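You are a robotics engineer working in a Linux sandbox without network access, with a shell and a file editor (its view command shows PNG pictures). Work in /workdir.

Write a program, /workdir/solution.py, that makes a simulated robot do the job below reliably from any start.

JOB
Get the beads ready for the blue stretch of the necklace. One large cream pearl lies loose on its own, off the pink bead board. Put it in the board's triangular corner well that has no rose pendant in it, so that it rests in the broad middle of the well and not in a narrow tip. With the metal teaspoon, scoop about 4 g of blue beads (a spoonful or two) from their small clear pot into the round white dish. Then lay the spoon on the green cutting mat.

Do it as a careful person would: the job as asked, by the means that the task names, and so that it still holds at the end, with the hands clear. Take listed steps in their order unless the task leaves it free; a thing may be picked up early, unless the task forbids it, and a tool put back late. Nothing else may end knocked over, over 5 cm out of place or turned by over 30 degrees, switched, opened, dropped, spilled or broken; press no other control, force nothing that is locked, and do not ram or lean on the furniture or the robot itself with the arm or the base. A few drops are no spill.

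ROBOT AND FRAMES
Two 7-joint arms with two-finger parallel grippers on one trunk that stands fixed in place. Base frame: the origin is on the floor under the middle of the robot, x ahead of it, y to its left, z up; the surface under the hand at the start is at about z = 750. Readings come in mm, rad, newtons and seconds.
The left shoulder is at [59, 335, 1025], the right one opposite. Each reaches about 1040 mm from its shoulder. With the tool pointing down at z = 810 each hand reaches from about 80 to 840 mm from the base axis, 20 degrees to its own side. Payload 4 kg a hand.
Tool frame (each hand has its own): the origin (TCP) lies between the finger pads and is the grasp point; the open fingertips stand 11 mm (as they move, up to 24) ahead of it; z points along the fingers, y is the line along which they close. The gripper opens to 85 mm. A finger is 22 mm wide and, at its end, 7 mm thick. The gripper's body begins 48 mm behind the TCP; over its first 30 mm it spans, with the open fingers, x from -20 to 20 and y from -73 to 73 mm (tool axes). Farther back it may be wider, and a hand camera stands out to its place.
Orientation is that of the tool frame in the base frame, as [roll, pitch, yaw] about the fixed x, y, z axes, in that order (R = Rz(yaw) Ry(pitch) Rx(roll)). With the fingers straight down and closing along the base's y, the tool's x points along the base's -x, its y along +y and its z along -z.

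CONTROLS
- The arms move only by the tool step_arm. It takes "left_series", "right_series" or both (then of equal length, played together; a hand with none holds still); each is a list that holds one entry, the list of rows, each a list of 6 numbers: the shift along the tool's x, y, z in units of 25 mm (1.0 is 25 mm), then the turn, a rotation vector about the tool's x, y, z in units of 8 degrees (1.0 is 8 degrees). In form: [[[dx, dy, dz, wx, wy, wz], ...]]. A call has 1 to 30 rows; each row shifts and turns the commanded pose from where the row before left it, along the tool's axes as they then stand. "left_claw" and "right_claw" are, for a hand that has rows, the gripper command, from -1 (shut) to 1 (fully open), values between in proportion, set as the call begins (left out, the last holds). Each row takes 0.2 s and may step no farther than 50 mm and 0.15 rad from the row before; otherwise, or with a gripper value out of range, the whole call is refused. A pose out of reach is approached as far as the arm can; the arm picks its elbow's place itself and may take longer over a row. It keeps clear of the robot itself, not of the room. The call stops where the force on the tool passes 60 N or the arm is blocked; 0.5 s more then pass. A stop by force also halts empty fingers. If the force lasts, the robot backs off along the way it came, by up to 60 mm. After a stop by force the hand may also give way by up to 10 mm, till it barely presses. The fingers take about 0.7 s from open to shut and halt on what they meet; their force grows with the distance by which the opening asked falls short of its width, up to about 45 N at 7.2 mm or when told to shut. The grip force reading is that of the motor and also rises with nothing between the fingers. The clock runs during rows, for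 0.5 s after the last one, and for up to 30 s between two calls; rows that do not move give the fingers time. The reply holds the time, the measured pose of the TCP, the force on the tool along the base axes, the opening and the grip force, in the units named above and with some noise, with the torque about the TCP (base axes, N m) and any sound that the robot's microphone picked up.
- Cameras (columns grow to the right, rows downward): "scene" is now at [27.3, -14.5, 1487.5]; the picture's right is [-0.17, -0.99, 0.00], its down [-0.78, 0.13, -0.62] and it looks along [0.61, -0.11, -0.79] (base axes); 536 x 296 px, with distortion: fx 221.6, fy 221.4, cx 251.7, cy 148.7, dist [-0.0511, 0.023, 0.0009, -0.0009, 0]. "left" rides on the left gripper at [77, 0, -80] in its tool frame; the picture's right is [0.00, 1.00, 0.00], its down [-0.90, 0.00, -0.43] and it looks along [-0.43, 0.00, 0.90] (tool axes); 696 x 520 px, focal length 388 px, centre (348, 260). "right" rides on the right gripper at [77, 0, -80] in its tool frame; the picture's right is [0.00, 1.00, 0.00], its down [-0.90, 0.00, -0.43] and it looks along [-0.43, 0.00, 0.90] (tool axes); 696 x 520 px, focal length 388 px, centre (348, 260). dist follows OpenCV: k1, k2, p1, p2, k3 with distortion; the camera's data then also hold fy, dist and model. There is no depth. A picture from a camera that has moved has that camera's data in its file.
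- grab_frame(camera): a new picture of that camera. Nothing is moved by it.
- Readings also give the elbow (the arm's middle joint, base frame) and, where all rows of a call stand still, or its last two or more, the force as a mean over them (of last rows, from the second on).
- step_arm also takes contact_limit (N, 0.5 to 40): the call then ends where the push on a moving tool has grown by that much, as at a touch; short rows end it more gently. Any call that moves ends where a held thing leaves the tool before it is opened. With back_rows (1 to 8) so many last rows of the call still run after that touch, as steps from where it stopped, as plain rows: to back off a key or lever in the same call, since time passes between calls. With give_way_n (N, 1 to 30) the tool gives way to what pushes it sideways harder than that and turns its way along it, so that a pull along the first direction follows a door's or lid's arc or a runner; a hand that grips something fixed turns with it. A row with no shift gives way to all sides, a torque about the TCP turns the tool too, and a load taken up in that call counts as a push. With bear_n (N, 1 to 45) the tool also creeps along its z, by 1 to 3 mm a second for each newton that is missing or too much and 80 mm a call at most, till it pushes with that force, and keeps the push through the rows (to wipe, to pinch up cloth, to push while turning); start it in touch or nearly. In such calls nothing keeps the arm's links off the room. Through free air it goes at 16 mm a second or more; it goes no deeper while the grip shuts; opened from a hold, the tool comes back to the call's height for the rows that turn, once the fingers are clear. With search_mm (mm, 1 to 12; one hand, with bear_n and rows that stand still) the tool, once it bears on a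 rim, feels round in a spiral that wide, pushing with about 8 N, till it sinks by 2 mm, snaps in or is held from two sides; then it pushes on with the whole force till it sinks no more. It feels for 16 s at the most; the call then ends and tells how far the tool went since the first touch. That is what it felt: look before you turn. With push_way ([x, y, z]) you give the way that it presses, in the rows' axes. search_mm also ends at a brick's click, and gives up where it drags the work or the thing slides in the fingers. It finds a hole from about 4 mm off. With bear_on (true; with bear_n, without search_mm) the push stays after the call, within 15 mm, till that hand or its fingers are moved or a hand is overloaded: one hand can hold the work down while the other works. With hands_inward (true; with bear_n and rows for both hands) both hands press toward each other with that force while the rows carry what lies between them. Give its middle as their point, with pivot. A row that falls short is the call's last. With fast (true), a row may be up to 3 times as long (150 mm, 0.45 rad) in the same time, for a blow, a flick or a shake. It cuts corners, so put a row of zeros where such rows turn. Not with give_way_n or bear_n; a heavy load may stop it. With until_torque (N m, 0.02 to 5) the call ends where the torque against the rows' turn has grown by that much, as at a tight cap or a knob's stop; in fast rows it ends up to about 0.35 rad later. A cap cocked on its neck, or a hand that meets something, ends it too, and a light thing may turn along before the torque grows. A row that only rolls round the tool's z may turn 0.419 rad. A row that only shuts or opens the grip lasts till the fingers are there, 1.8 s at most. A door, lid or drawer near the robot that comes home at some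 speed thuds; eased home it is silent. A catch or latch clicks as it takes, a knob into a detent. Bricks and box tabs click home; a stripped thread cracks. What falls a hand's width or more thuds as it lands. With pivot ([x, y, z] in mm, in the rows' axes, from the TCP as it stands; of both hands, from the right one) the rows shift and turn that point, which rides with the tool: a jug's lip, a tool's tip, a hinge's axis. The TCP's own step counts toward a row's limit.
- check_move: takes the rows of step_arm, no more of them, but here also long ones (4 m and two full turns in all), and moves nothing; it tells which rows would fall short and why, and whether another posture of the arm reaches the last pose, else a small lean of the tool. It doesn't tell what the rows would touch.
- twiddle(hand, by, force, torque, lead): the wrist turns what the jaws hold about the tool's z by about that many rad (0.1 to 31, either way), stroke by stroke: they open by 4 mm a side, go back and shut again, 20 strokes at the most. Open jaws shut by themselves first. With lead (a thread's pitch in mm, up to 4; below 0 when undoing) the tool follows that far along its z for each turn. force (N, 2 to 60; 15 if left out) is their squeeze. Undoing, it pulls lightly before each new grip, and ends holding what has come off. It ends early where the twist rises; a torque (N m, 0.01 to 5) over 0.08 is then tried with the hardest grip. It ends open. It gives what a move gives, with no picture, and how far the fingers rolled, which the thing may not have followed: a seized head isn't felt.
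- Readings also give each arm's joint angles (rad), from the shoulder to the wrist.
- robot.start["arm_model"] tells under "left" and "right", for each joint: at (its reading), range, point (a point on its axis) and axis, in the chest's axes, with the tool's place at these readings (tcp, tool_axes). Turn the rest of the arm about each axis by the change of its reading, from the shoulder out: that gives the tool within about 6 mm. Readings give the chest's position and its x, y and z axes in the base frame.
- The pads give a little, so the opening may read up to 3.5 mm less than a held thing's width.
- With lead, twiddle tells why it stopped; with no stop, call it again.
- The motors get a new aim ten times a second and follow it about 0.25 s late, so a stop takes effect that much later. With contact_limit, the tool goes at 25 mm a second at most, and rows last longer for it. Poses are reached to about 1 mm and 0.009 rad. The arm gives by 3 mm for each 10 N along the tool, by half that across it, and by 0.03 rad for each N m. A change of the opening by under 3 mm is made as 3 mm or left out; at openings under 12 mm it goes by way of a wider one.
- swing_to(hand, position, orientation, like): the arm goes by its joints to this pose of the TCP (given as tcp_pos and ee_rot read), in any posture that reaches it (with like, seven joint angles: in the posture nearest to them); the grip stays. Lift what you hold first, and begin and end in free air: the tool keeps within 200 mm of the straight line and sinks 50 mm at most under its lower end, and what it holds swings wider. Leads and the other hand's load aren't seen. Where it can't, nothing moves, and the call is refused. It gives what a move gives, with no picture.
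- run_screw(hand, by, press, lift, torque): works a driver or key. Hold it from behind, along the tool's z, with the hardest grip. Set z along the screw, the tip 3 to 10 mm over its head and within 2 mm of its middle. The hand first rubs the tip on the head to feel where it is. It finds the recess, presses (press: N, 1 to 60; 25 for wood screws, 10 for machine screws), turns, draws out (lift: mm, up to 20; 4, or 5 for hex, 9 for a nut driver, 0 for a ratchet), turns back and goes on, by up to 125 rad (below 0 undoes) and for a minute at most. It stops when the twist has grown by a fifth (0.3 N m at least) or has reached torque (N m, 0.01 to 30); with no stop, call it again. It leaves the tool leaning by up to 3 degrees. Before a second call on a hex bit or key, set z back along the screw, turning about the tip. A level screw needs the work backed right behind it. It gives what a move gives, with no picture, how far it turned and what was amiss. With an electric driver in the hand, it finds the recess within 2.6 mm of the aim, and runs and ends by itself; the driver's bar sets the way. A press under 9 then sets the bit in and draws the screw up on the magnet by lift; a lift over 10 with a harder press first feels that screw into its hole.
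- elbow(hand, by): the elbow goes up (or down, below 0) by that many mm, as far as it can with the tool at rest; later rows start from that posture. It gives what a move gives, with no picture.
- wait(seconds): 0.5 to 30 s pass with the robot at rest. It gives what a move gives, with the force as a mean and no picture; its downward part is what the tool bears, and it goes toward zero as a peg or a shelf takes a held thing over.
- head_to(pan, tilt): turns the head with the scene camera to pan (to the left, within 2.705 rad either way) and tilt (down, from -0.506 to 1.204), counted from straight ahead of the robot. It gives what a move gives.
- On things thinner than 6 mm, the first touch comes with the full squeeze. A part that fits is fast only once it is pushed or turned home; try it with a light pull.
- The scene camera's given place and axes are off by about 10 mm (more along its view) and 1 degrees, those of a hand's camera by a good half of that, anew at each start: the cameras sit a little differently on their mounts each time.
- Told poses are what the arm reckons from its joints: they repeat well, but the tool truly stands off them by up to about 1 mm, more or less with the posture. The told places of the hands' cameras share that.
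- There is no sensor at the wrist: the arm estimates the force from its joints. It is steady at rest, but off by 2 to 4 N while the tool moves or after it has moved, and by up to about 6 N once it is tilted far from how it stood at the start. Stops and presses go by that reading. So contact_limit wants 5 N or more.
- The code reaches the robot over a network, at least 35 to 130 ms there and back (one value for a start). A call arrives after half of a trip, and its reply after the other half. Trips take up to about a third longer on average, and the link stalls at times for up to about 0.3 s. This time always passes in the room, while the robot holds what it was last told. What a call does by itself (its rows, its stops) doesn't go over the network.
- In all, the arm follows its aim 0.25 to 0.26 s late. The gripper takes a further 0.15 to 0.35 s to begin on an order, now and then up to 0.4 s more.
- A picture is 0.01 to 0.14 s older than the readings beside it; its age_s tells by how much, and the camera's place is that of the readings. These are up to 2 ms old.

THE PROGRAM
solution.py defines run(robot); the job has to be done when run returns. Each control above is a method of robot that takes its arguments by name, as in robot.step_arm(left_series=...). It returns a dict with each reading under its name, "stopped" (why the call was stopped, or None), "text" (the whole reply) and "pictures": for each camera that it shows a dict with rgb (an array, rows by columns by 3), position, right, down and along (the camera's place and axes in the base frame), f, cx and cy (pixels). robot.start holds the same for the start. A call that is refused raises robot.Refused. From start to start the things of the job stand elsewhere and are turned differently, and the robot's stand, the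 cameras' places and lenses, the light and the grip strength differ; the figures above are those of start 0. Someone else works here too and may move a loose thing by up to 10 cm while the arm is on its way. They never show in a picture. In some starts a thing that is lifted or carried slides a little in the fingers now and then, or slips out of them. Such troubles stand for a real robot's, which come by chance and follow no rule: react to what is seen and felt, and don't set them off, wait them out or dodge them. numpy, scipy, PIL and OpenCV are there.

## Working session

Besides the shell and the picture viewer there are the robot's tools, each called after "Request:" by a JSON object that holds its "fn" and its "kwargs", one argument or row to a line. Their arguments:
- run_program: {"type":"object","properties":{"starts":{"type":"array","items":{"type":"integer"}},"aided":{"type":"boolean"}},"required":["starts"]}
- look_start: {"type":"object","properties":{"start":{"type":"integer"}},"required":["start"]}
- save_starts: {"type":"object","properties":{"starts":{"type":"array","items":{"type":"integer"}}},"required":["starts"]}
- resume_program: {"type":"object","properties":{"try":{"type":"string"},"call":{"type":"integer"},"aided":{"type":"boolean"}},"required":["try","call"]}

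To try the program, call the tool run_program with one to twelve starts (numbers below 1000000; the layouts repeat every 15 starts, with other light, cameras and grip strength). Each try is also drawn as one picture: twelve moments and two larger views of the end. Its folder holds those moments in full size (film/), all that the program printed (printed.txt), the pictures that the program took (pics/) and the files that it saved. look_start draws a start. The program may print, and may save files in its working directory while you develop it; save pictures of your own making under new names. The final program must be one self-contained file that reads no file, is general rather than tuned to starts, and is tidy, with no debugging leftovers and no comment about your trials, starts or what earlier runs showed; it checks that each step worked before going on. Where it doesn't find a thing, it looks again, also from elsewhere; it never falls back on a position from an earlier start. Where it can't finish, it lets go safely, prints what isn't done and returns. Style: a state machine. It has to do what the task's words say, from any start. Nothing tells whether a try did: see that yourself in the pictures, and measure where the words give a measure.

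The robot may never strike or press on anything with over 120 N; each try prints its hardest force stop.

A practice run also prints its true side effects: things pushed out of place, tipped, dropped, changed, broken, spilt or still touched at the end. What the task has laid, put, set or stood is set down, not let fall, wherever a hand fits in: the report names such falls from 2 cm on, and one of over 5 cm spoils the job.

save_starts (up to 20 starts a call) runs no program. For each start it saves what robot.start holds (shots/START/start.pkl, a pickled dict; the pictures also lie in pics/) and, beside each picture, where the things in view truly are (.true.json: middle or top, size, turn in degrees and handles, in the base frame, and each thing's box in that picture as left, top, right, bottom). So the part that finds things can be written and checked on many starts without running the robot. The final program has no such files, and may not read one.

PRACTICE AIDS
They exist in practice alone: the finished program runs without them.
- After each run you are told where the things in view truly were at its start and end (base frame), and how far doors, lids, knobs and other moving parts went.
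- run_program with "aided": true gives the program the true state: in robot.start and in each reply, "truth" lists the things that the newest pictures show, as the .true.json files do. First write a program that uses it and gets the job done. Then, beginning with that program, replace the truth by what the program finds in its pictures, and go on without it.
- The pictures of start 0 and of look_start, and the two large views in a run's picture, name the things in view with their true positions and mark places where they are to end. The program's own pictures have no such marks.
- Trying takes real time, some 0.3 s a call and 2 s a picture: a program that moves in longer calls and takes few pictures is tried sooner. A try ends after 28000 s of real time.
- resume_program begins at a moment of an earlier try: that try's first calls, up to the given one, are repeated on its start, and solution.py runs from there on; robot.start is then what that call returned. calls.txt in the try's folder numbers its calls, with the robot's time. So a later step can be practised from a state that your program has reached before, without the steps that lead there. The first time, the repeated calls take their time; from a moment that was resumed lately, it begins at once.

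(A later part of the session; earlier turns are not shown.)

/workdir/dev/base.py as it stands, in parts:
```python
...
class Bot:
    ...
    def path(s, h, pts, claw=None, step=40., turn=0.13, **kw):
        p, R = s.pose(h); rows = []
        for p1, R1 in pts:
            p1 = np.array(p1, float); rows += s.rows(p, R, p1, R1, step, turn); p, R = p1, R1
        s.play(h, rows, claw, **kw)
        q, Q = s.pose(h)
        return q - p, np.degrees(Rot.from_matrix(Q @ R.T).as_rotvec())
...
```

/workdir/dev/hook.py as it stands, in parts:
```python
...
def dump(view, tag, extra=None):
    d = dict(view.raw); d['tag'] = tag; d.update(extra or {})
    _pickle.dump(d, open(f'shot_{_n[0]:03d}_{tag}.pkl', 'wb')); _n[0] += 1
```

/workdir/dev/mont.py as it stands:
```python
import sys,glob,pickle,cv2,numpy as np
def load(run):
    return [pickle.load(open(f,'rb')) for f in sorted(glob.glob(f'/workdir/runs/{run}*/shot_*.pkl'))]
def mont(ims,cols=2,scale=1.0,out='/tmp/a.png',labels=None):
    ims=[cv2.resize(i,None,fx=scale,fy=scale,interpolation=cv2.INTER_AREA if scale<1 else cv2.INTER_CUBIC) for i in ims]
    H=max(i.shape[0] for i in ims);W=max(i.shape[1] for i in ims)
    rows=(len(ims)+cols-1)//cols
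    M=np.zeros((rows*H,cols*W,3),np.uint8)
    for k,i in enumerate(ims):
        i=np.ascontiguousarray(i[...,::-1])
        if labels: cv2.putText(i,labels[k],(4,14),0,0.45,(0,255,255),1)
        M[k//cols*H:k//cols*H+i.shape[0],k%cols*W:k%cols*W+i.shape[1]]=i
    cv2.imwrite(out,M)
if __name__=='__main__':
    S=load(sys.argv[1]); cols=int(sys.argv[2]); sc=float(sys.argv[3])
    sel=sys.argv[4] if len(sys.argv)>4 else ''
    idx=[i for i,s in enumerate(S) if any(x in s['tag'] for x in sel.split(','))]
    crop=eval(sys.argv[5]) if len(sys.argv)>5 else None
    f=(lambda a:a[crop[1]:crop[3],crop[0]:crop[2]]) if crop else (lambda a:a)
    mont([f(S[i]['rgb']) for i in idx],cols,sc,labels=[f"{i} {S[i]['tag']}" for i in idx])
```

Request:
{"fn": "run_program", "kwargs": {
  "starts": [0,1,2,3,4,5,6,7],
  "aided": true
}}

```text
start 0: the program ran to its end; ended at 76 s after 71 calls; force stops 0; side effects: none; picture: runs/017_start0/film.png
truly, at the start (base frame, mm): 8 mm cream pearl bead middle [600.0, -210.0, 754.0], turned -90.0 degrees; bead board corner well top [744.0, -142.0, 755.0], turned -90.0 degrees; teaspoon middle [517.0, 340.0, 757.0], turned 59.0 degrees; pot of blue beads middle [591.0, -285.0, 780.0], turned 110.0 degrees; sorting dish middle [424.0, 78.0, 766.0], turned -162.0 degrees; cutting mat middle [868.0, -50.0, 751.0], turned -90.0 degrees; rose pendant middle [730.0, 15.0, 769.0], turned -90.0 degrees; beading line spool middle [821.0, 166.0, 773.0], turned -90.0 degrees
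truly, at the end (base frame, mm): 8 mm cream pearl bead middle [744.0, -143.0, 759.0], turned -90.0 degrees; bead board corner well top [744.0, -142.0, 755.0], turned -90.0 degrees; teaspoon middle [517.0, 340.0, 757.0], turned 59.0 degrees; pot of blue beads middle [591.0, -289.0, 780.0], turned 109.0 degrees; sorting dish middle [424.0, 78.0, 766.0], turned -162.0 degrees; cutting mat middle [868.0, -50.0, 751.0], turned -90.0 degrees; gold lobster clasp middle [734.0, -125.0, 757.0], turned -134.0 degrees; cream pearl bead middle [761.0, -112.0, 766.0], turned 122.0 degrees; blue pearl bead middle [758.0, -108.0, 766.0], turned 44.0 degrees; cream pearl bead middle [755.0, -103.0, 766.0], turned -101.0 degrees; cream pearl bead middle [753.0, -98.0, 766.0], turned -90.0 degrees; blue pearl bead middle [750.0, -93.0, 766.0], turned -75.0 degrees; cream pearl bead middle [748.0, -87.0, 766.0], turned -102.0 degrees; cream pearl bead middle [786.0, -135.0, 766.0], turned -51.0 degrees; cream pearl bead middle [747.0, -82.0, 766.0], turned -43.0 degrees; cream pearl bead middle [791.0, -138.0, 766.0], turned -82.0 degrees
truly, parts that move: 4 mm silver ring lid turns from 0 (shut) to 105 (open) degrees: -0 at the start, -0 to -0 on the way, -0 at the end; 4 mm gold ring lid turns from 0 (shut) to 105 (open) degrees: -0 at the start, -0 to -0 on the way, -0 at the end; 5 mm silver ring lid turns from 0 (shut) to 105 (open) degrees: -0 at the start, -0 to -0 on the way, -0 at the end; 5 mm gold ring lid turns from 0 (shut) to 105 (open) degrees: -0 at the start, -0 to -0 on the way, -0 at the end; 6 mm silver ring lid turns from 0 (shut) to 105 (open) degrees: -0 at the start, -0 to -0 on the way, -0 at the end; 6 mm gold ring lid turns from 0 (shut) to 105 (open) degrees: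 -0 at the start, -0 to -0 on the way, -0 at the end; 7 mm silver ring lid turns from 0 (shut) to 105 (open) degrees: -0 at the start, -0 to -0 on the way, -0 at the end
  ! left hand out of reach, approached as far as the arm can: row 7 (row 7: joint 7 at its end (1 is at the shoulder); short by 4.0 mm and 0.105 rad)
  ! left hand out of reach, approached as far as the arm can: row 1 (row 1: joint 7 at its end (1 is at the shoulder); short by 3.0 mm and 0.122 rad)
  ! left hand out of reach, approached as far as the arm can: row 1 (row 1: joint 7 at its end (1 is at the shoulder); short by 7.0 mm and 0.122 rad)
  stopped: stopped in row 6 (right hand): the force on the tool changed by as much as was asked; the 
touch 774.1 [ 600.2 -209.1  775.3] grip 8.1 38.3
held 8.1 [  0.1  -0.3 -21.2]
  stopped: stopped in row 5 (right hand): the force on the tool changed by as much as was asked; the 
well touch [-0.1 -0.5  1.6] 8.1
11.8
final [ 0. -1.  4.]

start 1: the program ran to its end; ended at 69 s after 71 calls; force stops 0; side effects: none; picture: runs/017_start1/film.png
truly, at the start (base frame, mm): 8 mm cream pearl bead middle [600.0, -160.0, 754.0], turned -90.0 degrees; bead board corner well top [744.0, -92.0, 755.0], turned -90.0 degrees; teaspoon middle [519.0, 431.0, 757.0], turned 120.0 degrees; pot of blue beads middle [423.0, 91.0, 780.0], turned -178.0 degrees; sorting dish middle [564.0, 126.0, 766.0], turned -16.0 degrees; cutting mat middle [868.0, 0.0, 751.0], turned -90.0 degrees; rose pendant middle [730.0, 65.0, 769.0], turned -90.0 degrees; beading line spool middle [821.0, 216.0, 773.0], turned -90.0 degrees
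truly, at the end (base frame, mm): 8 mm cream pearl bead middle [745.0, -93.0, 759.0], turned -90.0 degrees; bead board corner well top [745.0, -92.0, 755.0], turned -90.0 degrees; teaspoon middle [519.0, 431.0, 757.0], turned 120.0 degrees; pot of blue beads middle [423.0, 91.0, 780.0], turned -178.0 degrees; sorting dish middle [564.0, 126.0, 766.0], turned -16.0 degrees; cutting mat middle [868.0, 0.0, 751.0], turned -90.0 degrees; gold lobster clasp middle [735.0, -75.0, 757.0], turned -134.0 degrees; cream pearl bead middle [762.0, -62.0, 766.0], turned 120.0 degrees; blue pearl bead middle [759.0, -57.0, 766.0], turned 41.0 degrees; cream pearl bead middle [756.0, -53.0, 766.0], turned -107.0 degrees; cream pearl bead middle [753.0, -48.0, 766.0], turned -89.0 degrees; blue pearl bead middle [751.0, -42.0, 766.0], turned -74.0 degrees; cream pearl bead middle [749.0, -37.0, 766.0], turned -101.0 degrees; cream pearl bead middle [747.0, -32.0, 766.0], turned -44.0 degrees; cream pearl bead middle [791.0, -88.0, 766.0], turned -82.0 degrees; blue pearl bead middle [746.0, -26.0, 766.0], turned -81.0 degrees
truly, parts that move: 4 mm silver ring lid turns from 0 (shut) to 105 (open) degrees: -0 at the start, -0 to -0 on the way, -0 at the end; 4 mm gold ring lid turns from 0 (shut) to 105 (open) degrees: -0 at the start, -0 to -0 on the way, -0 at the end; 5 mm silver ring lid turns from 0 (shut) to 105 (open) degrees: -0 at the start, -0 to -0 on the way, -0 at the end; 5 mm gold ring lid turns from 0 (shut) to 105 (open) degrees: -0 at the start, -0 to -0 on the way, -0 at the end; 6 mm silver ring lid turns from 0 (shut) to 105 (open) degrees: -0 at the start, -0 to -0 on the way, -0 at the end; 6 mm gold ring lid turns from 0 (shut) to 105 (open) degrees: -0 at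 the start, -0 to -0 on the way, -0 at the end; 7 mm silver ring lid turns from 0 (shut) to 105 (open) degrees: -0 at the start, -0 to -0 on the way, -0 at the end
  ! left hand out of reach, approached as far as the arm can: row 7 (row 7: joint 7 at its end (1 is at the shoulder); short by 6.0 mm and 0.122 rad)
  ! left hand out of reach, approached as far as the arm can: row 1 (row 1: joint 7 at its end (1 is at the shoulder); short by 3.0 mm and 0.122 rad)
  ! left hand out of reach, approached as far as the arm can: row 1 (row 1: joint 7 at its end (1 is at the shoulder); short by 6.0 mm and 0.122 rad)
  ! right hand out of reach, approached as far as the arm can: row 3 (row 3: joint 4 at its end (1 is at the shoulder); short by 19.0 mm and 0.0 rad)
  stopped: stopped in row 6 (right hand): the force on the tool changed by as much as was asked; the 
touch 774.1 [ 599.6 -160.2  775.1] grip 8.0 26.0
held 8.0 [  0.8   0.2 -21.1]
  stopped: stopped in row 6 (right hand): the force on the tool changed by as much as was asked; the 
well touch [1.  0.  1.3] 8.0
12.2
final [ 1. -1.  4.]

start 2: the program ran to its end; ended at 69 s after 71 calls; force stops 0; side effects: none; picture: runs/017_start2/film.png
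truly, at the start (base frame, mm): 8 mm cream pearl bead middle [500.0, -160.0, 754.0], turned -90.0 degrees; bead board corner well top [644.0, -92.0, 755.0], turned -90.0 degrees; teaspoon middle [481.0, 440.0, 757.0], turned 57.0 degrees; pot of blue beads middle [470.0, 74.0, 780.0], turned 87.0 degrees; sorting dish middle [345.0, 124.0, 766.0], turned -16.0 degrees; cutting mat middle [768.0, 0.0, 751.0], turned -90.0 degrees; beading line spool middle [721.0, 216.0, 773.0], turned -90.0 degrees; 8 mm pink pearl bead middle [747.0, -235.0, 758.0], turned -122.0 degrees; rose pendant middle [630.0, 65.0, 769.0], turned -90.0 degrees; gold eye pin middle [716.0, -6.0, 756.0], turned -90.0 degrees; 8 mm purple pearl bead middle [750.0, -284.0, 758.0], turned -86.0 degrees; 8 mm purple pearl bead middle [747.0, -293.0, 758.0], turned -171.0 degrees; bead design board middle [766.0, -7.0, 759.0], turned -90.0 degrees; 10 mm pink pearl bead middle [787.0, -253.0, 759.0], turned -88.0 degrees; 10 mm pink pearl bead middle [792.0, -238.0, 759.0], turned -43.0 degrees; 10 mm pink pearl bead middle [799.0, -230.0, 759.0], turned -167.0 degrees
truly, at the end (base frame, mm): 8 mm cream pearl bead middle [644.0, -93.0, 759.0], turned -89.0 degrees; bead board corner well top [644.0, -92.0, 755.0], turned -90.0 degrees; teaspoon middle [481.0, 440.0, 757.0], turned 57.0 degrees; pot of blue beads middle [470.0, 74.0, 780.0], turned 87.0 degrees; sorting dish middle [345.0, 124.0, 766.0], turned -16.0 degrees; cutting mat middle [768.0, 0.0, 751.0], turned -90.0 degrees; gold lobster clasp middle [634.0, -75.0, 757.0], turned -134.0 degrees; blue pearl bead middle [658.0, -58.0, 766.0], turned 42.0 degrees; cream pearl bead middle [655.0, -53.0, 766.0], turned -107.0 degrees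; cream pearl bead middle [652.0, -48.0, 766.0], turned -89.0 degrees; blue pearl bead middle [650.0, -43.0, 766.0], turned -74.0 degrees; blue pearl bead middle [681.0, -82.0, 766.0], turned -90.0 degrees; cream pearl bead middle [648.0, -37.0, 766.0], turned -102.0 degrees; cream pearl bead middle [686.0, -85.0, 766.0], turned -49.0 degrees; cream pearl bead middle [647.0, -32.0, 766.0], turned -43.0 degrees; cream pearl bead middle [691.0, -88.0, 766.0], turned -82.0 degrees
truly, parts that move: 4 mm silver ring lid turns from 0 (shut) to 105 (open) degrees: -0 at the start, -0 to -0 on the way, -0 at the end; 4 mm gold ring lid turns from 0 (shut) to 105 (open) degrees: -0 at the start, -0 to -0 on the way, -0 at the end; 5 mm silver ring lid turns from 0 (shut) to 105 (open) degrees: -0 at the start, -0 to -0 on the way, -0 at the end; 5 mm gold ring lid turns from 0 (shut) to 105 (open) degrees: -0 at the start, -0 to -0 on the way, -0 at the end; 6 mm silver ring lid turns from 0 (shut) to 105 (open) degrees: -0 at the start, -0 to -0 on the way, -0 at the end; 6 mm gold ring lid turns from 0 (shut) to 105 (open) degrees: -0 at the start, -0 to -0 on the way, -0 at the end; 7 mm silver ring lid turns from 0 (shut) to 105 (open) degrees: -0 at the start, -0 to -0 on the way, -0 at the end
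  ! left hand out of reach, approached as far as the arm can: row 9 (row 9: joint 7 at its end (1 is at the shoulder); short by 3.0 mm and 0.052 rad)
  ! left hand out of reach, approached as far as the arm can: row 1 (row 1: joint 6, 7 at its end (1 is at the shoulder); short by 3.0 mm and 0.122 rad)
  ! left hand out of reach, approached as far as the arm can: row 1 (row 1: joint 6, 7 at its end (1 is at the shoulder); short by 11.0 mm and 0.105 rad)
  stopped: stopped in row 6 (right hand): the force on the tool changed by as much as was asked; the 
touch 774.0 [ 500.5 -159.9  775. ] grip 7.9 19.3
held 7.9 [ -0.1   0.4 -21.3]
  stopped: stopped in row 5 (right hand): the force on the tool changed by as much as was asked; the 
well touch [ 0.  -0.3  1.4] 7.9
12.0
final [ 0. -1.  4.]

start 3: the program ran to its end; ended at 76 s after 71 calls; force stops 0; side effects: none; picture: runs/017_start3/film.png
truly, at the start (base frame, mm): 8 mm cream pearl bead middle [550.0, -260.0, 754.0], turned -90.0 degrees; bead board corner well top [694.0, -192.0, 755.0], turned -90.0 degrees; teaspoon middle [360.0, 374.0, 757.0], turned 113.0 degrees; pot of blue beads middle [415.0, -191.0, 780.0], turned -102.0 degrees; sorting dish middle [509.0, -13.0, 766.0], turned 46.0 degrees; cutting mat middle [818.0, -100.0, 751.0], turned -90.0 degrees; cream pearl bead middle [711.0, -162.0, 766.0], turned 136.0 degrees; cream pearl bead middle [714.0, -166.0, 766.0], turned -95.0 degrees; blue pearl bead middle [708.0, -157.0, 766.0], turned 46.0 degrees; blue pearl bead middle [718.0, -171.0, 766.0], turned -62.0 degrees; cream pearl bead middle [705.0, -153.0, 766.0], turned -89.0 degrees; cream pearl bead middle [722.0, -175.0, 766.0], turned -98.0 degrees; cream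 pearl bead middle [702.0, -147.0, 766.0], turned -87.0 degrees; blue pearl bead middle [700.0, -142.0, 766.0], turned -74.0 degrees; cream pearl bead middle [698.0, -137.0, 766.0], turned -100.0 degrees; pliers middle [678.0, -538.0, 758.0], turned -20.0 degrees
truly, at the end (base frame, mm): 8 mm cream pearl bead middle [694.0, -193.0, 759.0], turned -90.0 degrees; bead board corner well top [695.0, -192.0, 755.0], turned -90.0 degrees; teaspoon middle [360.0, 374.0, 757.0], turned 113.0 degrees; pot of blue beads middle [415.0, -191.0, 780.0], turned -102.0 degrees; sorting dish middle [509.0, -13.0, 766.0], turned 46.0 degrees; cutting mat middle [818.0, -100.0, 751.0], turned -90.0 degrees; gold lobster clasp middle [685.0, -175.0, 757.0], turned -134.0 degrees; cream pearl bead middle [706.0, -153.0, 766.0], turned -102.0 degrees; cream pearl bead middle [703.0, -148.0, 766.0], turned -90.0 degrees; cream pearl bead middle [727.0, -179.0, 766.0], turned -65.0 degrees; blue pearl bead middle [701.0, -142.0, 766.0], turned -75.0 degrees; blue pearl bead middle [732.0, -182.0, 766.0], turned -90.0 degrees; cream pearl bead middle [699.0, -137.0, 766.0], turned -102.0 degrees; cream pearl bead middle [737.0, -185.0, 766.0], turned -51.0 degrees; cream pearl bead middle [697.0, -132.0, 766.0], turned -43.0 degrees; cream pearl bead middle [741.0, -188.0, 766.0], turned -82.0 degrees
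truly, parts that move: 4 mm silver ring lid turns from 0 (shut) to 105 (open) degrees: -0 at the start, -0 to -0 on the way, -0 at the end; 4 mm gold ring lid turns from 0 (shut) to 105 (open) degrees: -0 at the start, -0 to -0 on the way, -0 at the end; 5 mm silver ring lid turns from 0 (shut) to 105 (open) degrees: -0 at the start, -0 to -0 on the way, -0 at the end; 5 mm gold ring lid turns from 0 (shut) to 105 (open) degrees: -0 at the start, -0 to -0 on the way, -0 at the end; 6 mm silver ring lid turns from 0 (shut) to 105 (open) degrees: -0 at the start, -0 to -0 on the way, -0 at the end; 6 mm gold ring lid turns from 0 (shut) to 105 (open) degrees: -0 at the start, -0 to -0 on the way, -0 at the end; 7 mm silver ring lid turns from 0 (shut) to 105 (open) degrees: -0 at the start, -0 to -0 on the way, -0 at the end
  ! left hand out of reach, approached as far as the arm can: row 9 (row 9: joint 7 at its end (1 is at the shoulder); short by 5.0 mm and 0.122 rad)
  ! left hand out of reach, approached as far as the arm can: row 1 (row 1: joint 7 at its end (1 is at the shoulder); short by 3.0 mm and 0.122 rad)
  ! left hand out of reach, approached as far as the arm can: row 1 (row 1: joint 7 at its end (1 is at the shoulder); short by 12.0 mm and 0.122 rad)
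  stopped: stopped in row 6 (right hand): the force on the tool changed by as much as was asked; the 
touch 773.6 [ 550.3 -260.3  773.9] grip 8.0 21.9
held 8.0 [ -0.9  -0.1 -20.5]
  stopped: stopped in row 6 (right hand): the force on the tool changed by as much as was asked; the 
well touch [ 0.1 -0.4  0.2] 8.0
12.2
final [ 0. -1.  4.]

start 4: the program ran to its end; ended at 72 s after 71 calls; force stops 0; side effects: none; picture: runs/017_start4/film.png
truly, at the start (base frame, mm): 8 mm cream pearl bead middle [600.0, -210.0, 754.0], turned -90.0 degrees; bead board corner well top [744.0, -142.0, 755.0], turned -90.0 degrees; teaspoon middle [497.0, 356.0, 757.0], turned -52.0 degrees; pot of blue beads middle [531.0, -141.0, 780.0], turned -44.0 degrees; sorting dish middle [418.0, 71.0, 766.0], turned 177.0 degrees; cutting mat middle [868.0, -50.0, 751.0], turned -90.0 degrees; rose pendant middle [730.0, 15.0, 769.0], turned -90.0 degrees; beading line spool middle [821.0, 166.0, 773.0], turned -90.0 degrees; pliers middle [728.0, -488.0, 758.0], turned -20.0 degrees
truly, at the end (base frame, mm): 8 mm cream pearl bead middle [745.0, -144.0, 759.0], turned -90.0 degrees; bead board corner well top [746.0, -144.0, 755.0], turned -89.0 degrees; teaspoon middle [497.0, 356.0, 757.0], turned -52.0 degrees; pot of blue beads middle [531.0, -141.0, 780.0], turned -44.0 degrees; sorting dish middle [418.0, 71.0, 766.0], turned 177.0 degrees; cutting mat middle [868.0, -50.0, 751.0], turned -90.0 degrees; gold lobster clasp middle [736.0, -126.0, 757.0], turned -134.0 degrees; blue pearl bead middle [759.0, -109.0, 766.0], turned 46.0 degrees; cream pearl bead middle [756.0, -104.0, 766.0], turned -100.0 degrees; cream pearl bead middle [754.0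, -99.0, 766.0], turned -90.0 degrees; blue pearl bead middle [751.0, -94.0, 766.0], turned -75.0 degrees; blue pearl bead middle [782.0, -133.0, 766.0], turned -90.0 degrees; cream pearl bead middle [749.0, -89.0, 766.0], turned -103.0 degrees; cream pearl bead middle [787.0, -136.0, 766.0], turned -52.0 degrees; cream pearl bead middle [748.0, -83.0, 766.0], turned -42.0 degrees; cream pearl bead middle [792.0, -139.0, 766.0], turned -82.0 degrees
truly, parts that move: 4 mm silver ring lid turns from 0 (shut) to 105 (open) degrees: -0 at the start, -0 to -0 on the way, -0 at the end; 4 mm gold ring lid turns from 0 (shut) to 105 (open) degrees: -0 at the start, -0 to -0 on the way, -0 at the end; 5 mm silver ring lid turns from 0 (shut) to 105 (open) degrees: -0 at the start, -0 to -0 on the way, -0 at the end; 5 mm gold ring lid turns from 0 (shut) to 105 (open) degrees: -0 at the start, -0 to -0 on the way, -0 at the end; 6 mm silver ring lid turns from 0 (shut) to 105 (open) degrees: -0 at the start, -0 to -0 on the way, -0 at the end; 6 mm gold ring lid turns from 0 (shut) to 105 (open) degrees: -0 at the start, -0 to -0 on the way, -0 at the end; 7 mm silver ring lid turns from 0 (shut) to 105 (open) degrees: -0 at the start, -0 to -0 on the way, -0 at the end
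  ! left hand out of reach, approached as far as the arm can: row 7 (row 7: joint 7 at its end (1 is at the shoulder); short by 4.0 mm and 0.105 rad)
  ! left hand out of reach, approached as far as the arm can: row 1 (row 1: joint 7 at its end (1 is at the shoulder); short by 3.0 mm and 0.122 rad)
  ! left hand out of reach, approached as far as the arm can: row 1 (row 1: joint 7 at its end (1 is at the shoulder); short by 7.0 mm and 0.122 rad)
  stopped: stopped in row 6 (right hand): the force on the tool changed by as much as was asked; the 
touch 773.7 [ 600.7 -209.4  773.7] grip 7.9 35.0
held 7.9 [ -0.8  -0.9 -20.4]
  stopped: stopped in row 6 (right hand): the force on the tool changed by as much as was asked; the 
well touch [ 1.1 -0.3  0.4] 7.9
13.0
final [ 1. -2.  4.]

start 5: the program ran to its end; ended at 75 s after 71 calls; force stops 0; side effects: none; picture: runs/017_start5/film.png
truly, at the start (base frame, mm): 8 mm cream pearl bead middle [550.0, -210.0, 754.0], turned -90.0 degrees; bead board corner well top [694.0, -142.0, 755.0], turned -90.0 degrees; teaspoon middle [406.0, 266.0, 757.0], turned -143.0 degrees; pot of blue beads middle [392.0, -174.0, 780.0], turned -34.0 degrees; sorting dish middle [398.0, -21.0, 766.0], turned -89.0 degrees; cutting mat middle [818.0, -50.0, 751.0], turned -90.0 degrees; rose pendant middle [680.0, 15.0, 769.0], turned -90.0 degrees; pliers middle [678.0, -488.0, 758.0], turned -20.0 degrees; cream pearl bead middle [714.0, -116.0, 766.0], turned -95.0 degrees; cream pearl bead middle [699.0, -26.0, 766.0], turned -77.0 degrees; cream pearl bead middle [711.0, -112.0, 766.0], turned 136.0 degrees; blue pearl bead middle [708.0, -107.0, 766.0], turned 46.0 degrees; cream pearl bead middle [697.0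, -31.0, 766.0], turned -74.0 degrees; cream pearl bead middle [705.0, -103.0, 766.0], turned -89.0 degrees; blue pearl bead middle [695.0, -37.0, 766.0], turned -120.0 degrees; beading line spool middle [771.0, 166.0, 773.0], turned -90.0 degrees
truly, at the end (base frame, mm): 8 mm cream pearl bead middle [694.0, -143.0, 759.0], turned -90.0 degrees; bead board corner well top [694.0, -142.0, 755.0], turned -90.0 degrees; teaspoon middle [406.0, 266.0, 757.0], turned -143.0 degrees; pot of blue beads middle [392.0, -174.0, 780.0], turned -34.0 degrees; sorting dish middle [398.0, -21.0, 766.0], turned -89.0 degrees; cutting mat middle [818.0, -50.0, 751.0], turned -90.0 degrees; gold lobster clasp middle [684.0, -125.0, 757.0], turned -134.0 degrees; cream pearl bead middle [711.0, -112.0, 766.0], turned 116.0 degrees; blue pearl bead middle [708.0, -107.0, 766.0], turned 41.0 degrees; cream pearl bead middle [705.0, -103.0, 766.0], turned -109.0 degrees; cream pearl bead middle [703.0, -98.0, 766.0], turned -89.0 degrees; blue pearl bead middle [701.0, -92.0, 766.0], turned -75.0 degrees; cream pearl bead middle [698.0, -87.0, 766.0], turned -101.0 degrees; cream pearl bead middle [736.0, -135.0, 766.0], turned -49.0 degrees; cream pearl bead middle [697.0, -82.0, 766.0], turned -45.0 degrees; cream pearl bead middle [741.0, -138.0, 766.0], turned -82.0 degrees
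truly, parts that move: 4 mm silver ring lid turns from 0 (shut) to 105 (open) degrees: -0 at the start, -0 to -0 on the way, -0 at the end; 4 mm gold ring lid turns from 0 (shut) to 105 (open) degrees: -0 at the start, -0 to -0 on the way, -0 at the end; 5 mm silver ring lid turns from 0 (shut) to 105 (open) degrees: -0 at the start, -0 to -0 on the way, -0 at the end; 5 mm gold ring lid turns from 0 (shut) to 105 (open) degrees: -0 at the start, -0 to -0 on the way, -0 at the end; 6 mm silver ring lid turns from 0 (shut) to 105 (open) degrees: -0 at the start, -0 to -0 on the way, -0 at the end; 6 mm gold ring lid turns from 0 (shut) to 105 (open) degrees: -0 at the start, -0 to -0 on the way, -0 at the end; 7 mm silver ring lid turns from 0 (shut) to 105 (open) degrees: -0 at the start, -0 to -0 on the way, -0 at the end
  ! left hand out of reach, approached as far as the arm can: row 9 (row 9: joint 7 at its end (1 is at the shoulder); short by 6.0 mm and 0.122 rad)
  ! left hand out of reach, approached as far as the arm can: row 1 (row 1: joint 7 at its end (1 is at the shoulder); short by 3.0 mm and 0.122 rad)
  ! left hand out of reach, approached as far as the arm can: row 1 (row 1: joint 7 at its end (1 is at the shoulder); short by 10.0 mm and 0.105 rad)
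  stopped: stopped in row 6 (right hand): the force on the tool changed by as much as was asked; the 
touch 774.5 [ 550.4 -209.8  775.7] grip 8.0 9.0
held 8.0 [  0.   -0.2 -21.4]
  stopped: stopped in row 6 (right hand): the force on the tool changed by as much as was asked; the 
well touch [0.  0.  1.6] 8.0
12.4
final [ 0. -1.  4.]

start 6: the program ran to its end; ended at 70 s after 71 calls; force stops 0; side effects: none; picture: runs/017_start6/film.png
truly, at the start (base frame, mm): 8 mm cream pearl bead middle [550.0, -210.0, 754.0], turned -90.0 degrees; bead board corner well top [694.0, -142.0, 755.0], turned -90.0 degrees; teaspoon middle [490.0, 416.0, 757.0], turned -95.0 degrees; pot of blue beads middle [354.0, -178.0, 780.0], turned -50.0 degrees; sorting dish middle [439.0, 195.0, 766.0], turned 10.0 degrees; cutting mat middle [818.0, -50.0, 751.0], turned -90.0 degrees; rose pendant middle [680.0, 15.0, 769.0], turned -90.0 degrees; pliers middle [678.0, -488.0, 758.0], turned -20.0 degrees; 8 mm purple pearl bead middle [804.0, -349.0, 758.0], turned -43.0 degrees; 8 mm purple pearl bead middle [806.0, -357.0, 758.0], turned -139.0 degrees; beading line spool middle [771.0, 166.0, 773.0], turned -90.0 degrees; 10 mm pink pearl bead middle [837.0, -303.0, 759.0], turned -88.0 degrees; bead design board middle [816.0, -57.0, 759.0], turned -90.0 degrees; 10 mm pink pearl bead middle [842.0, -288.0, 759.0], turned -43.0 degrees; 10 mm pink pearl bead middle [849.0, -280.0, 759.0], turned -167.0 degrees; 10 mm pink pearl bead middle [848.0, -303.0, 759.0], turned 36.0 degrees
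truly, at the end (base frame, mm): 8 mm cream pearl bead middle [694.0, -143.0, 759.0], turned -90.0 degrees; bead board corner well top [694.0, -143.0, 755.0], turned -90.0 degrees; teaspoon middle [490.0, 416.0, 757.0], turned -95.0 degrees; pot of blue beads middle [354.0, -178.0, 780.0], turned -50.0 degrees; sorting dish middle [439.0, 195.0, 766.0], turned 10.0 degrees; cutting mat middle [818.0, -50.0, 751.0], turned -90.0 degrees; gold lobster clasp middle [685.0, -126.0, 757.0], turned -134.0 degrees; blue pearl bead middle [708.0, -108.0, 766.0], turned 46.0 degrees; cream pearl bead middle [705.0, -103.0, 766.0], turned -90.0 degrees; cream pearl bead middle [703.0, -98.0, 766.0], turned -91.0 degrees; blue pearl bead middle [700.0, -93.0, 766.0], turned -77.0 degrees; blue pearl bead middle [731.0, -133.0, 766.0], turned -90.0 degrees; cream pearl bead middle [698.0, -88.0, 766.0], turned -104.0 degrees; cream pearl bead middle [736.0, -136.0, 766.0], turned -54.0 degrees; cream pearl bead middle [697.0, -82.0, 766.0], turned -46.0 degrees; cream pearl bead middle [741.0, -139.0, 766.0], turned -82.0 degrees
truly, parts that move: bead organiser lid turns from 0 (shut) to 110 (open) degrees: -0 at the start, -0 to -0 on the way, -0 at the end; 4 mm silver ring lid turns from 0 (shut) to 105 (open) degrees: -0 at the start, -0 to -0 on the way, -0 at the end; 4 mm gold ring lid turns from 0 (shut) to 105 (open) degrees: -0 at the start, -0 to -0 on the way, -0 at the end; 5 mm silver ring lid turns from 0 (shut) to 105 (open) degrees: -0 at the start, -0 to -0 on the way, -0 at the end; 5 mm gold ring lid turns from 0 (shut) to 105 (open) degrees: -0 at the start, -0 to -0 on the way, -0 at the end; 6 mm silver ring lid turns from 0 (shut) to 105 (open) degrees: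 -0 at the start, -0 to -0 on the way, -0 at the end; 6 mm gold ring lid turns from 0 (shut) to 105 (open) degrees: -0 at the start, -0 to -0 on the way, -0 at the end; 7 mm silver ring lid turns from 0 (shut) to 105 (open) degrees: -0 at the start, -0 to -0 on the way, -0 at the end
  ! left hand out of reach, approached as far as the arm can: row 9 (row 9: joint 7 at its end (1 is at the shoulder); short by 6.0 mm and 0.122 rad)
  ! left hand out of reach, approached as far as the arm can: row 1 (row 1: joint 7 at its end (1 is at the shoulder); short by 3.0 mm and 0.122 rad)
  ! left hand out of reach, approached as far as the arm can: row 1 (row 1: joint 7 at its end (1 is at the shoulder); short by 10.0 mm and 0.105 rad)
  stopped: stopped in row 6 (right hand): the force on the tool changed by as much as was asked; the 
touch 774.1 [ 550.  -210.8  775.1] grip 7.9 23.3
held 7.9 [  0.2   0.  -21. ]
  stopped: stopped in row 6 (right hand): the force on the tool changed by as much as was asked; the 
well touch [-0.4 -0.5  1.7] 7.9
11.9
final [ 0. -1.  4.]

start 7: the program ran to its end; ended at 80 s after 71 calls; force stops 0; side effects: none; picture: runs/017_start7/film.png
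truly, at the start (base frame, mm): 8 mm cream pearl bead middle [550.0, -210.0, 754.0], turned -90.0 degrees; bead board corner well top [694.0, -142.0, 755.0], turned -90.0 degrees; teaspoon middle [430.0, 320.0, 757.0], turned -70.0 degrees; pot of blue beads middle [530.0, -11.0, 780.0], turned 13.0 degrees; sorting dish middle [381.0, 49.0, 766.0], turned 9.0 degrees; cutting mat middle [818.0, -50.0, 751.0], turned -90.0 degrees; rose pendant middle [680.0, 16.0, 769.0], turned -90.0 degrees; beading line spool middle [771.0, 166.0, 773.0], turned -90.0 degrees; gold eye pin middle [766.0, -56.0, 756.0], turned -90.0 degrees; 4 mm silver ring lid middle [819.0, 123.0, 767.0], turned to -0.0 degrees (shut 0.0, open 105.0); gold head pin middle [772.0, -54.0, 756.0], turned -86.0 degrees; 4 mm gold ring lid middle [819.0, 91.0, 767.0], turned to -0.0 degrees (shut 0.0, open 105.0); 5 mm silver ring lid middle [839.0, 124.0, 767.0], turned to -0.0 degrees (shut 0.0, open 105.0); 8 mm purple pearl bead middle [800.0, -334.0, 758.0], turned -86.0 degrees; 5 mm gold ring lid middle [840.0, 90.0, 767.0], turned to -0.0 degrees (shut 0.0, open 105.0); bead design board middle [816.0, -57.0, 759.0], turned -90.0 degrees
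truly, at the end (base frame, mm): 8 mm cream pearl bead middle [695.0, -144.0, 759.0], turned -90.0 degrees; bead board corner well top [695.0, -143.0, 755.0], turned -89.0 degrees; teaspoon middle [430.0, 320.0, 757.0], turned -70.0 degrees; pot of blue beads middle [530.0, -11.0, 780.0], turned 13.0 degrees; sorting dish middle [381.0, 49.0, 766.0], turned 9.0 degrees; cutting mat middle [818.0, -50.0, 751.0], turned -90.0 degrees; gold lobster clasp middle [685.0, -125.0, 757.0], turned -134.0 degrees; blue pearl bead middle [708.0, -108.0, 766.0], turned 44.0 degrees; cream pearl bead middle [705.0, -103.0, 766.0], turned -105.0 degrees; cream pearl bead middle [703.0, -98.0, 766.0], turned -90.0 degrees; blue pearl bead middle [701.0, -93.0, 766.0], turned -75.0 degrees; blue pearl bead middle [731.0, -133.0, 766.0], turned -90.0 degrees; cream pearl bead middle [698.0, -88.0, 766.0], turned -102.0 degrees; cream pearl bead middle [736.0, -136.0, 766.0], turned -50.0 degrees; cream pearl bead middle [697.0, -82.0, 766.0], turned -43.0 degrees; cream pearl bead middle [741.0, -139.0, 766.0], turned -82.0 degrees
truly, parts that move: 4 mm silver ring lid turns from 0 (shut) to 105 (open) degrees: -0 at the start, -0 to -0 on the way, -0 at the end; 4 mm gold ring lid turns from 0 (shut) to 105 (open) degrees: -0 at the start, -0 to -0 on the way, -0 at the end; 5 mm silver ring lid turns from 0 (shut) to 105 (open) degrees: -0 at the start, -0 to -0 on the way, -0 at the end; 5 mm gold ring lid turns from 0 (shut) to 105 (open) degrees: -0 at the start, -0 to -0 on the way, -0 at the end; 6 mm silver ring lid turns from 0 (shut) to 105 (open) degrees: -0 at the start, -0 to -0 on the way, -0 at the end; 6 mm gold ring lid turns from 0 (shut) to 105 (open) degrees: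 -0 at the start, -0 to -0 on the way, -0 at the end; 7 mm silver ring lid turns from 0 (shut) to 105 (open) degrees: -0 at the start, -0 to -0 on the way, -0 at the end
  ! left hand out of reach, approached as far as the arm can: row 9 (row 9: joint 7 at its end (1 is at the shoulder); short by 6.0 mm and 0.122 rad)
  ! left hand out of reach, approached as far as the arm can: row 1 (row 1: joint 7 at its end (1 is at the shoulder); short by 3.0 mm and 0.122 rad)
  ! left hand out of reach, approached as far as the arm can: row 1 (row 1: joint 7 at its end (1 is at the shoulder); short by 9.0 mm and 0.105 rad)
  stopped: stopped in row 6 (right hand): the force on the tool changed by as much as was asked; the 
touch 774.3 [ 550.6 -210.7  774.4] grip 8.1 27.4
held 8.1 [ -0.8  -0.3 -21.6]
  stopped: stopped in row 6 (right hand): the force on the tool changed by as much as was asked; the 
well touch [0.2 0.6 1.7] 8.1
11.8
final [ 1. -2.  4.]
```

```bash
cd /workdir && python3 dev/mont.py 017_start4 5 0.55
```

```text
(no output)
```

View /tmp/a.png

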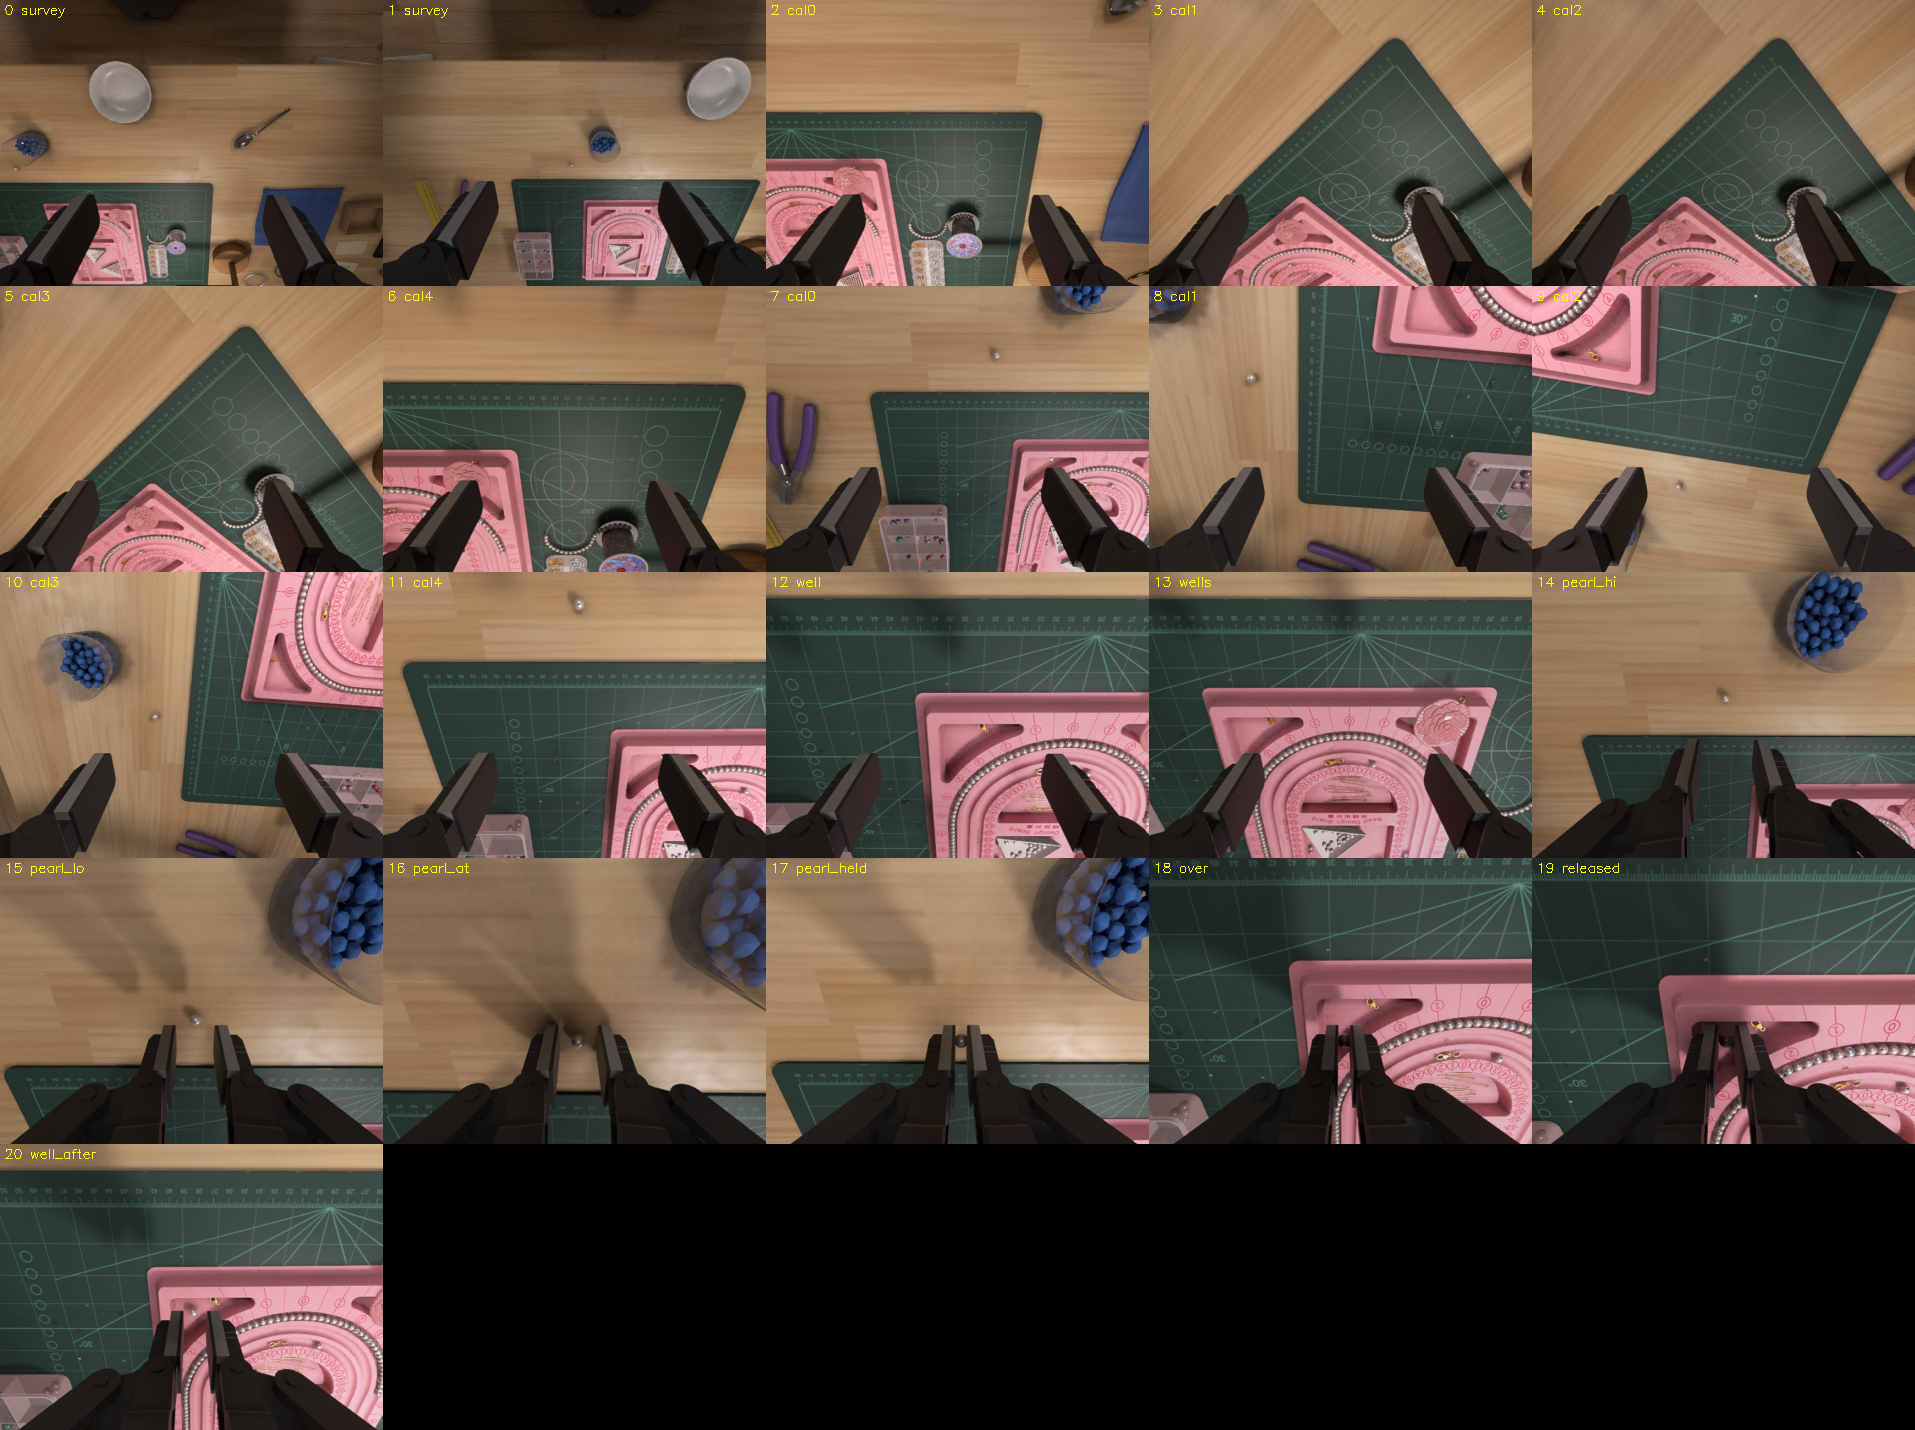

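```bash
cd /workdir && cat > src/b_camera.py <<'E'
# ---------------------------------------------------------------- cameras

class View:
    """A hand camera's picture with its place in the room.

    mount corrects the told place: a shift (mm) and a turn (rad), both in the camera's axes.
    """

    def __init__(self, picture, mount=np.zeros(6)):
        self.picture = picture
        self.rgb = np.ascontiguousarray(picture["rgb"])
        self.f = float(picture["f"])
        self.middle = np.array([picture["cx"], picture["cy"]], float) - 0.5
        told = np.column_stack([picture["right"], picture["down"], picture["along"]])
        self.origin = np.array(picture["position"], float) + told @ mount[:3]
        self.axes = told @ Rotation.from_rotvec(mount[3:]).as_matrix()

    def project(self, points):
        local = (np.asarray(points, float) - self.origin) @ self.axes
        return self.middle + self.f * local[..., :2] / np.maximum(local[..., 2:], 1e-6)

    def rays(self, pixels):
        flat = (np.asarray(pixels, float) - self.middle) / self.f
        return np.concatenate([flat, np.ones_like(flat[..., :1])], axis=-1) @ self.axes.T

    def on_plane(self, pixels, z):
        rays = self.rays(pixels)
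        return self.origin + rays * ((z - self.origin[2]) / rays[..., 2])[..., None]

    def shows(self, points, margin=4):
        pixels = self.project(points)
        size = np.array(self.rgb.shape[1::-1])
        return np.all((pixels >= margin) & (pixels < size - margin), axis=-1)

    def sample(self, image, points):
        """The values of an image of this view's size where the points appear."""
        pixels = self.project(points).astype(np.float32)
        grid = pixels.reshape(-1, pixels.shape[-2], 2)
        values = cv2.remap(image, grid[..., 0], grid[..., 1], cv2.INTER_LINEAR)
        return values.reshape(pixels.shape[:-1] + image.shape[2:])


class Chart:
    """A square grid on a level plane; its rows run along x and its columns along y."""

    def __init__(self, centre, reach, cell, z):
        self.cell, self.z = cell, z
        self.corner = np.array(centre[:2], float) - reach
        steps = np.arange(int(2 * reach / cell) + 1)
        self.points = self.place(np.stack(np.meshgrid(steps, steps, indexing="ij"), axis=-1))

    def place(self, cells):
        flat = self.corner + np.asarray(cells, float) * self.cell
        return np.concatenate([flat, np.full_like(flat[..., :1], self.z)], axis=-1)

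    def cells(self, points):
        return (np.asarray(points, float)[..., :2] - self.corner) / self.cell


def blurred(image, sigma):
    return cv2.GaussianBlur(image.astype(np.float32), (0, 0), sigma)


def disc(radius):
    size = 2 * int(round(radius)) + 1
    return cv2.getStructuringElement(cv2.MORPH_ELLIPSE, (size, size))


def opened(mask, radius):
    return cv2.morphologyEx(mask.astype(np.uint8), cv2.MORPH_OPEN, disc(radius)) > 0


def closed(mask, radius):
    return cv2.morphologyEx(mask.astype(np.uint8), cv2.MORPH_CLOSE, disc(radius)) > 0


def grown(mask, radius):
    return cv2.dilate(mask.astype(np.uint8), disc(radius)) > 0


def tints(view, sigma=1.0):
    """Log brightness, red over green and blue over green; the last two ignore shadows."""
    logs = np.log(blurred(view.rgb, sigma) + 6.0)
    return logs.mean(axis=2), logs[..., 0] - logs[..., 1], logs[..., 2] - logs[..., 1]


def mat_mask(view):
    _, red, blue = tints(view, 1.5)
    return opened((red < -0.03) & (blue < 0.10), 2)


def calibrate(pictures, centre):
    """The mount correction with which the mat's print lies at one place in all pictures.

    Returns it with the number of marks that agree.
    """
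    chart = Chart(centre, 170.0, 0.5, MAT_TOP)
    sift = cv2.SIFT_create(1500, contrastThreshold=0.015)
    marks = []
    for picture in pictures:
        view = View(picture)
        grey = blurred(view.rgb.mean(axis=2), 0.5)
        relief = view.sample(grey / (blurred(grey, 8.0) + 2.0), chart.points)
        on_mat = ~grown(~closed(mat_mask(view), 3), 5)
        inside = view.sample(on_mat.astype(np.uint8), chart.points)
        image = np.clip(100 + 250 * (relief - 1.0), 0, 255).astype(np.uint8)
        found = {key.pt: key.size for key in sift.detect(image, inside)}
        keys, codes = sift.compute(image, [cv2.KeyPoint(*at, max(size, 5.0), 0) for at, size in found.items()])
        if len(keys) < 10:
            continue
        places = chart.place([key.pt[::-1] for key in keys])
        marks.append((picture, places, view.project(places), codes))
    pairs = []
    for (one, places_a, pixels_a, codes_a), (other, places_b, pixels_b, codes_b) in itertools.combinations(marks, 2):
        unlike = np.sqrt(np.maximum(0, (codes_a ** 2).sum(1)[:, None] + (codes_b ** 2).sum(1) - 2 * codes_a @ codes_b.T))
        unlike[np.linalg.norm(places_a[:, None] - places_b, axis=2) > 45.0] = 1e4
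        best = unlike.argmin(axis=1)
        two = np.partition(unlike, 1, axis=1)
        sure = (two[:, 0] < 0.8 * two[:, 1]) & (unlike.argmin(axis=0)[best] == np.arange(len(best)))
        pairs.append((one, pixels_a[sure], other, pixels_b[best[sure]]))
    if not pairs:
        return np.zeros(6), 0

    def misfit(mount):
        return np.concatenate([View(one, mount).on_plane(a, MAT_TOP) - View(other, mount).on_plane(b, MAT_TOP)
                               for one, a, other, b in pairs])[:, :2]

    spread = np.array([8.0, 8.0, 10.0, 0.015, 0.015, 0.015])
    mount = np.zeros(6)
    for scale in (6.0, 2.0, 0.7, 0.4):
        mount = optimize.least_squares(lambda m: np.r_[misfit(m).ravel() / scale, m / spread], mount,
                                       loss="cauchy", x_scale=spread).x
    return mount, int(np.sum(np.linalg.norm(misfit(mount), axis=1) < 1.0))


E
cat > dev/lib.py <<'E'
import sys,glob,pickle,time
sys.path.insert(0,'/workdir/dev')
from mont import mont
for _f in sorted(glob.glob('/workdir/src/*.py')): exec(compile(open(_f).read(),_f,'exec'))
def shots(run): return [pickle.load(open(f,'rb')) for f in sorted(glob.glob(f'/workdir/runs/{run}/shot_*.pkl'))]
def runs(pat): return sorted([p.split('/')[-1] for p in glob.glob(f'/workdir/runs/{pat}')],key=lambda s:(s.split('_')[0],int(s.split('start')[1])))
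def tr(s,name):
    for t in s['truth'] or []:
        if t['name']==name: return t
np.set_printoptions(precision=2,suppress=True,linewidth=170)
E
cat > /tmp/c.py <<'E'
exec(open('/workdir/dev/lib.py').read())
out={}
for r in runs('017*'):
    S=shots(r); mat=np.array(tr(S[0],'cutting mat')['centre'])
    for h,s in (('left',1),('right',-1)):
        P=[x for x in S if x['cam']==h and x['tag'].startswith('cal')]
        t=time.time(); m,n=calibrate(P,mat+[-150,s*200,0]); out[r,h]=m
        print(r,h,m[:3],np.degrees(m[3:]),n,round(time.time()-t,1))
pickle.dump(out,open('/workdir/dev/mounts.pkl','wb'))
E
python3 /tmp/c.py
```

```text
017_start0 left [-5.39 -1.31 -6.86] [ 0.43 -0.37 -0.04] 2392 1.6
017_start0 right [ 2.75 -3.31 17.32] [-0.33 -0.56 -0.08] 1666 1.5
017_start1 left [-0.74  1.5  -4.33] [ 0.64 -0.15  0.36] 2100 1.5
017_start1 right [ 5.96  4.32 -7.98] [-0.22  0.41 -0.28] 1674 1.3
017_start2 left [-5.14  1.28 -8.61] [ 0.32 -0.58  0.39] 2411 1.3
017_start2 right [-6.63  1.17 -5.21] [0.49 0.21 0.01] 1900 1.3
017_start3 left [-6.15 -1.62  1.49] [ 0.12 -0.53 -1.  ] 3284 1.3
017_start3 right [-7.65 -0.53 15.46] [-0.08 -0.63  0.01] 1836 1.5
017_start4 left [ 6.5  -2.69  6.61] [ 0.35 -0.31 -0.04] 3087 1.4
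017_start4 right [-1.72  3.28  3.47] [ 0.01 -0.13  0.01] 1959 1.5
017_start5 left [-0.23  5.76 -4.22] [ 0.68  0.62 -0.08] 2394 1.3
017_start5 right [5.2  1.2  3.42] [-0.53 -0.09  0.  ] 1275 1.4
017_start6 left [-0.55 -4.09  2.83] [ 0.01 -0.78 -0.22] 2192 1.3
017_start6 right [ 1.39 -0.4   0.93] [ 0.48  0.56 -0.08] 1484 1.6
017_start7 left [-0.55 -1.23  0.02] [-0.28  0.38 -0.39] 2950 1.4
017_start7 right [-3.31  9.04 -0.52] [ 0.13 -0.32  0.35] 1558 1.4
```

```bash
cd /workdir && cat > /tmp/c.py <<'E'
exec(open('/workdir/dev/lib.py').read())
M=pickle.load(open('/workdir/dev/mounts.pkl','rb'))
ims=[];L=[]
for tag in ['survey','cal0','cal1','pearl_hi','pearl_lo','well_after']:
  for r in runs('017*'):
    S=shots(r); s=[x for x in S if x['cam']=='right' and x['tag']==tag][0]
    v=View(s,M[r,'right']); t=tr(s,'8 mm cream pearl bead'); p=np.array(t['centre'])
    ch=Chart(p,20,0.2,p[2]); im=v.sample(v.rgb,ch.points).copy()
    cv2.circle(im,(100,100),30,(255,0,0),1)
    ims.append(im); L.append(r[-1]+tag)
mont(ims,8,1.0,labels=L)
E
python3 /tmp/c.py
```

```text
(no output)
```

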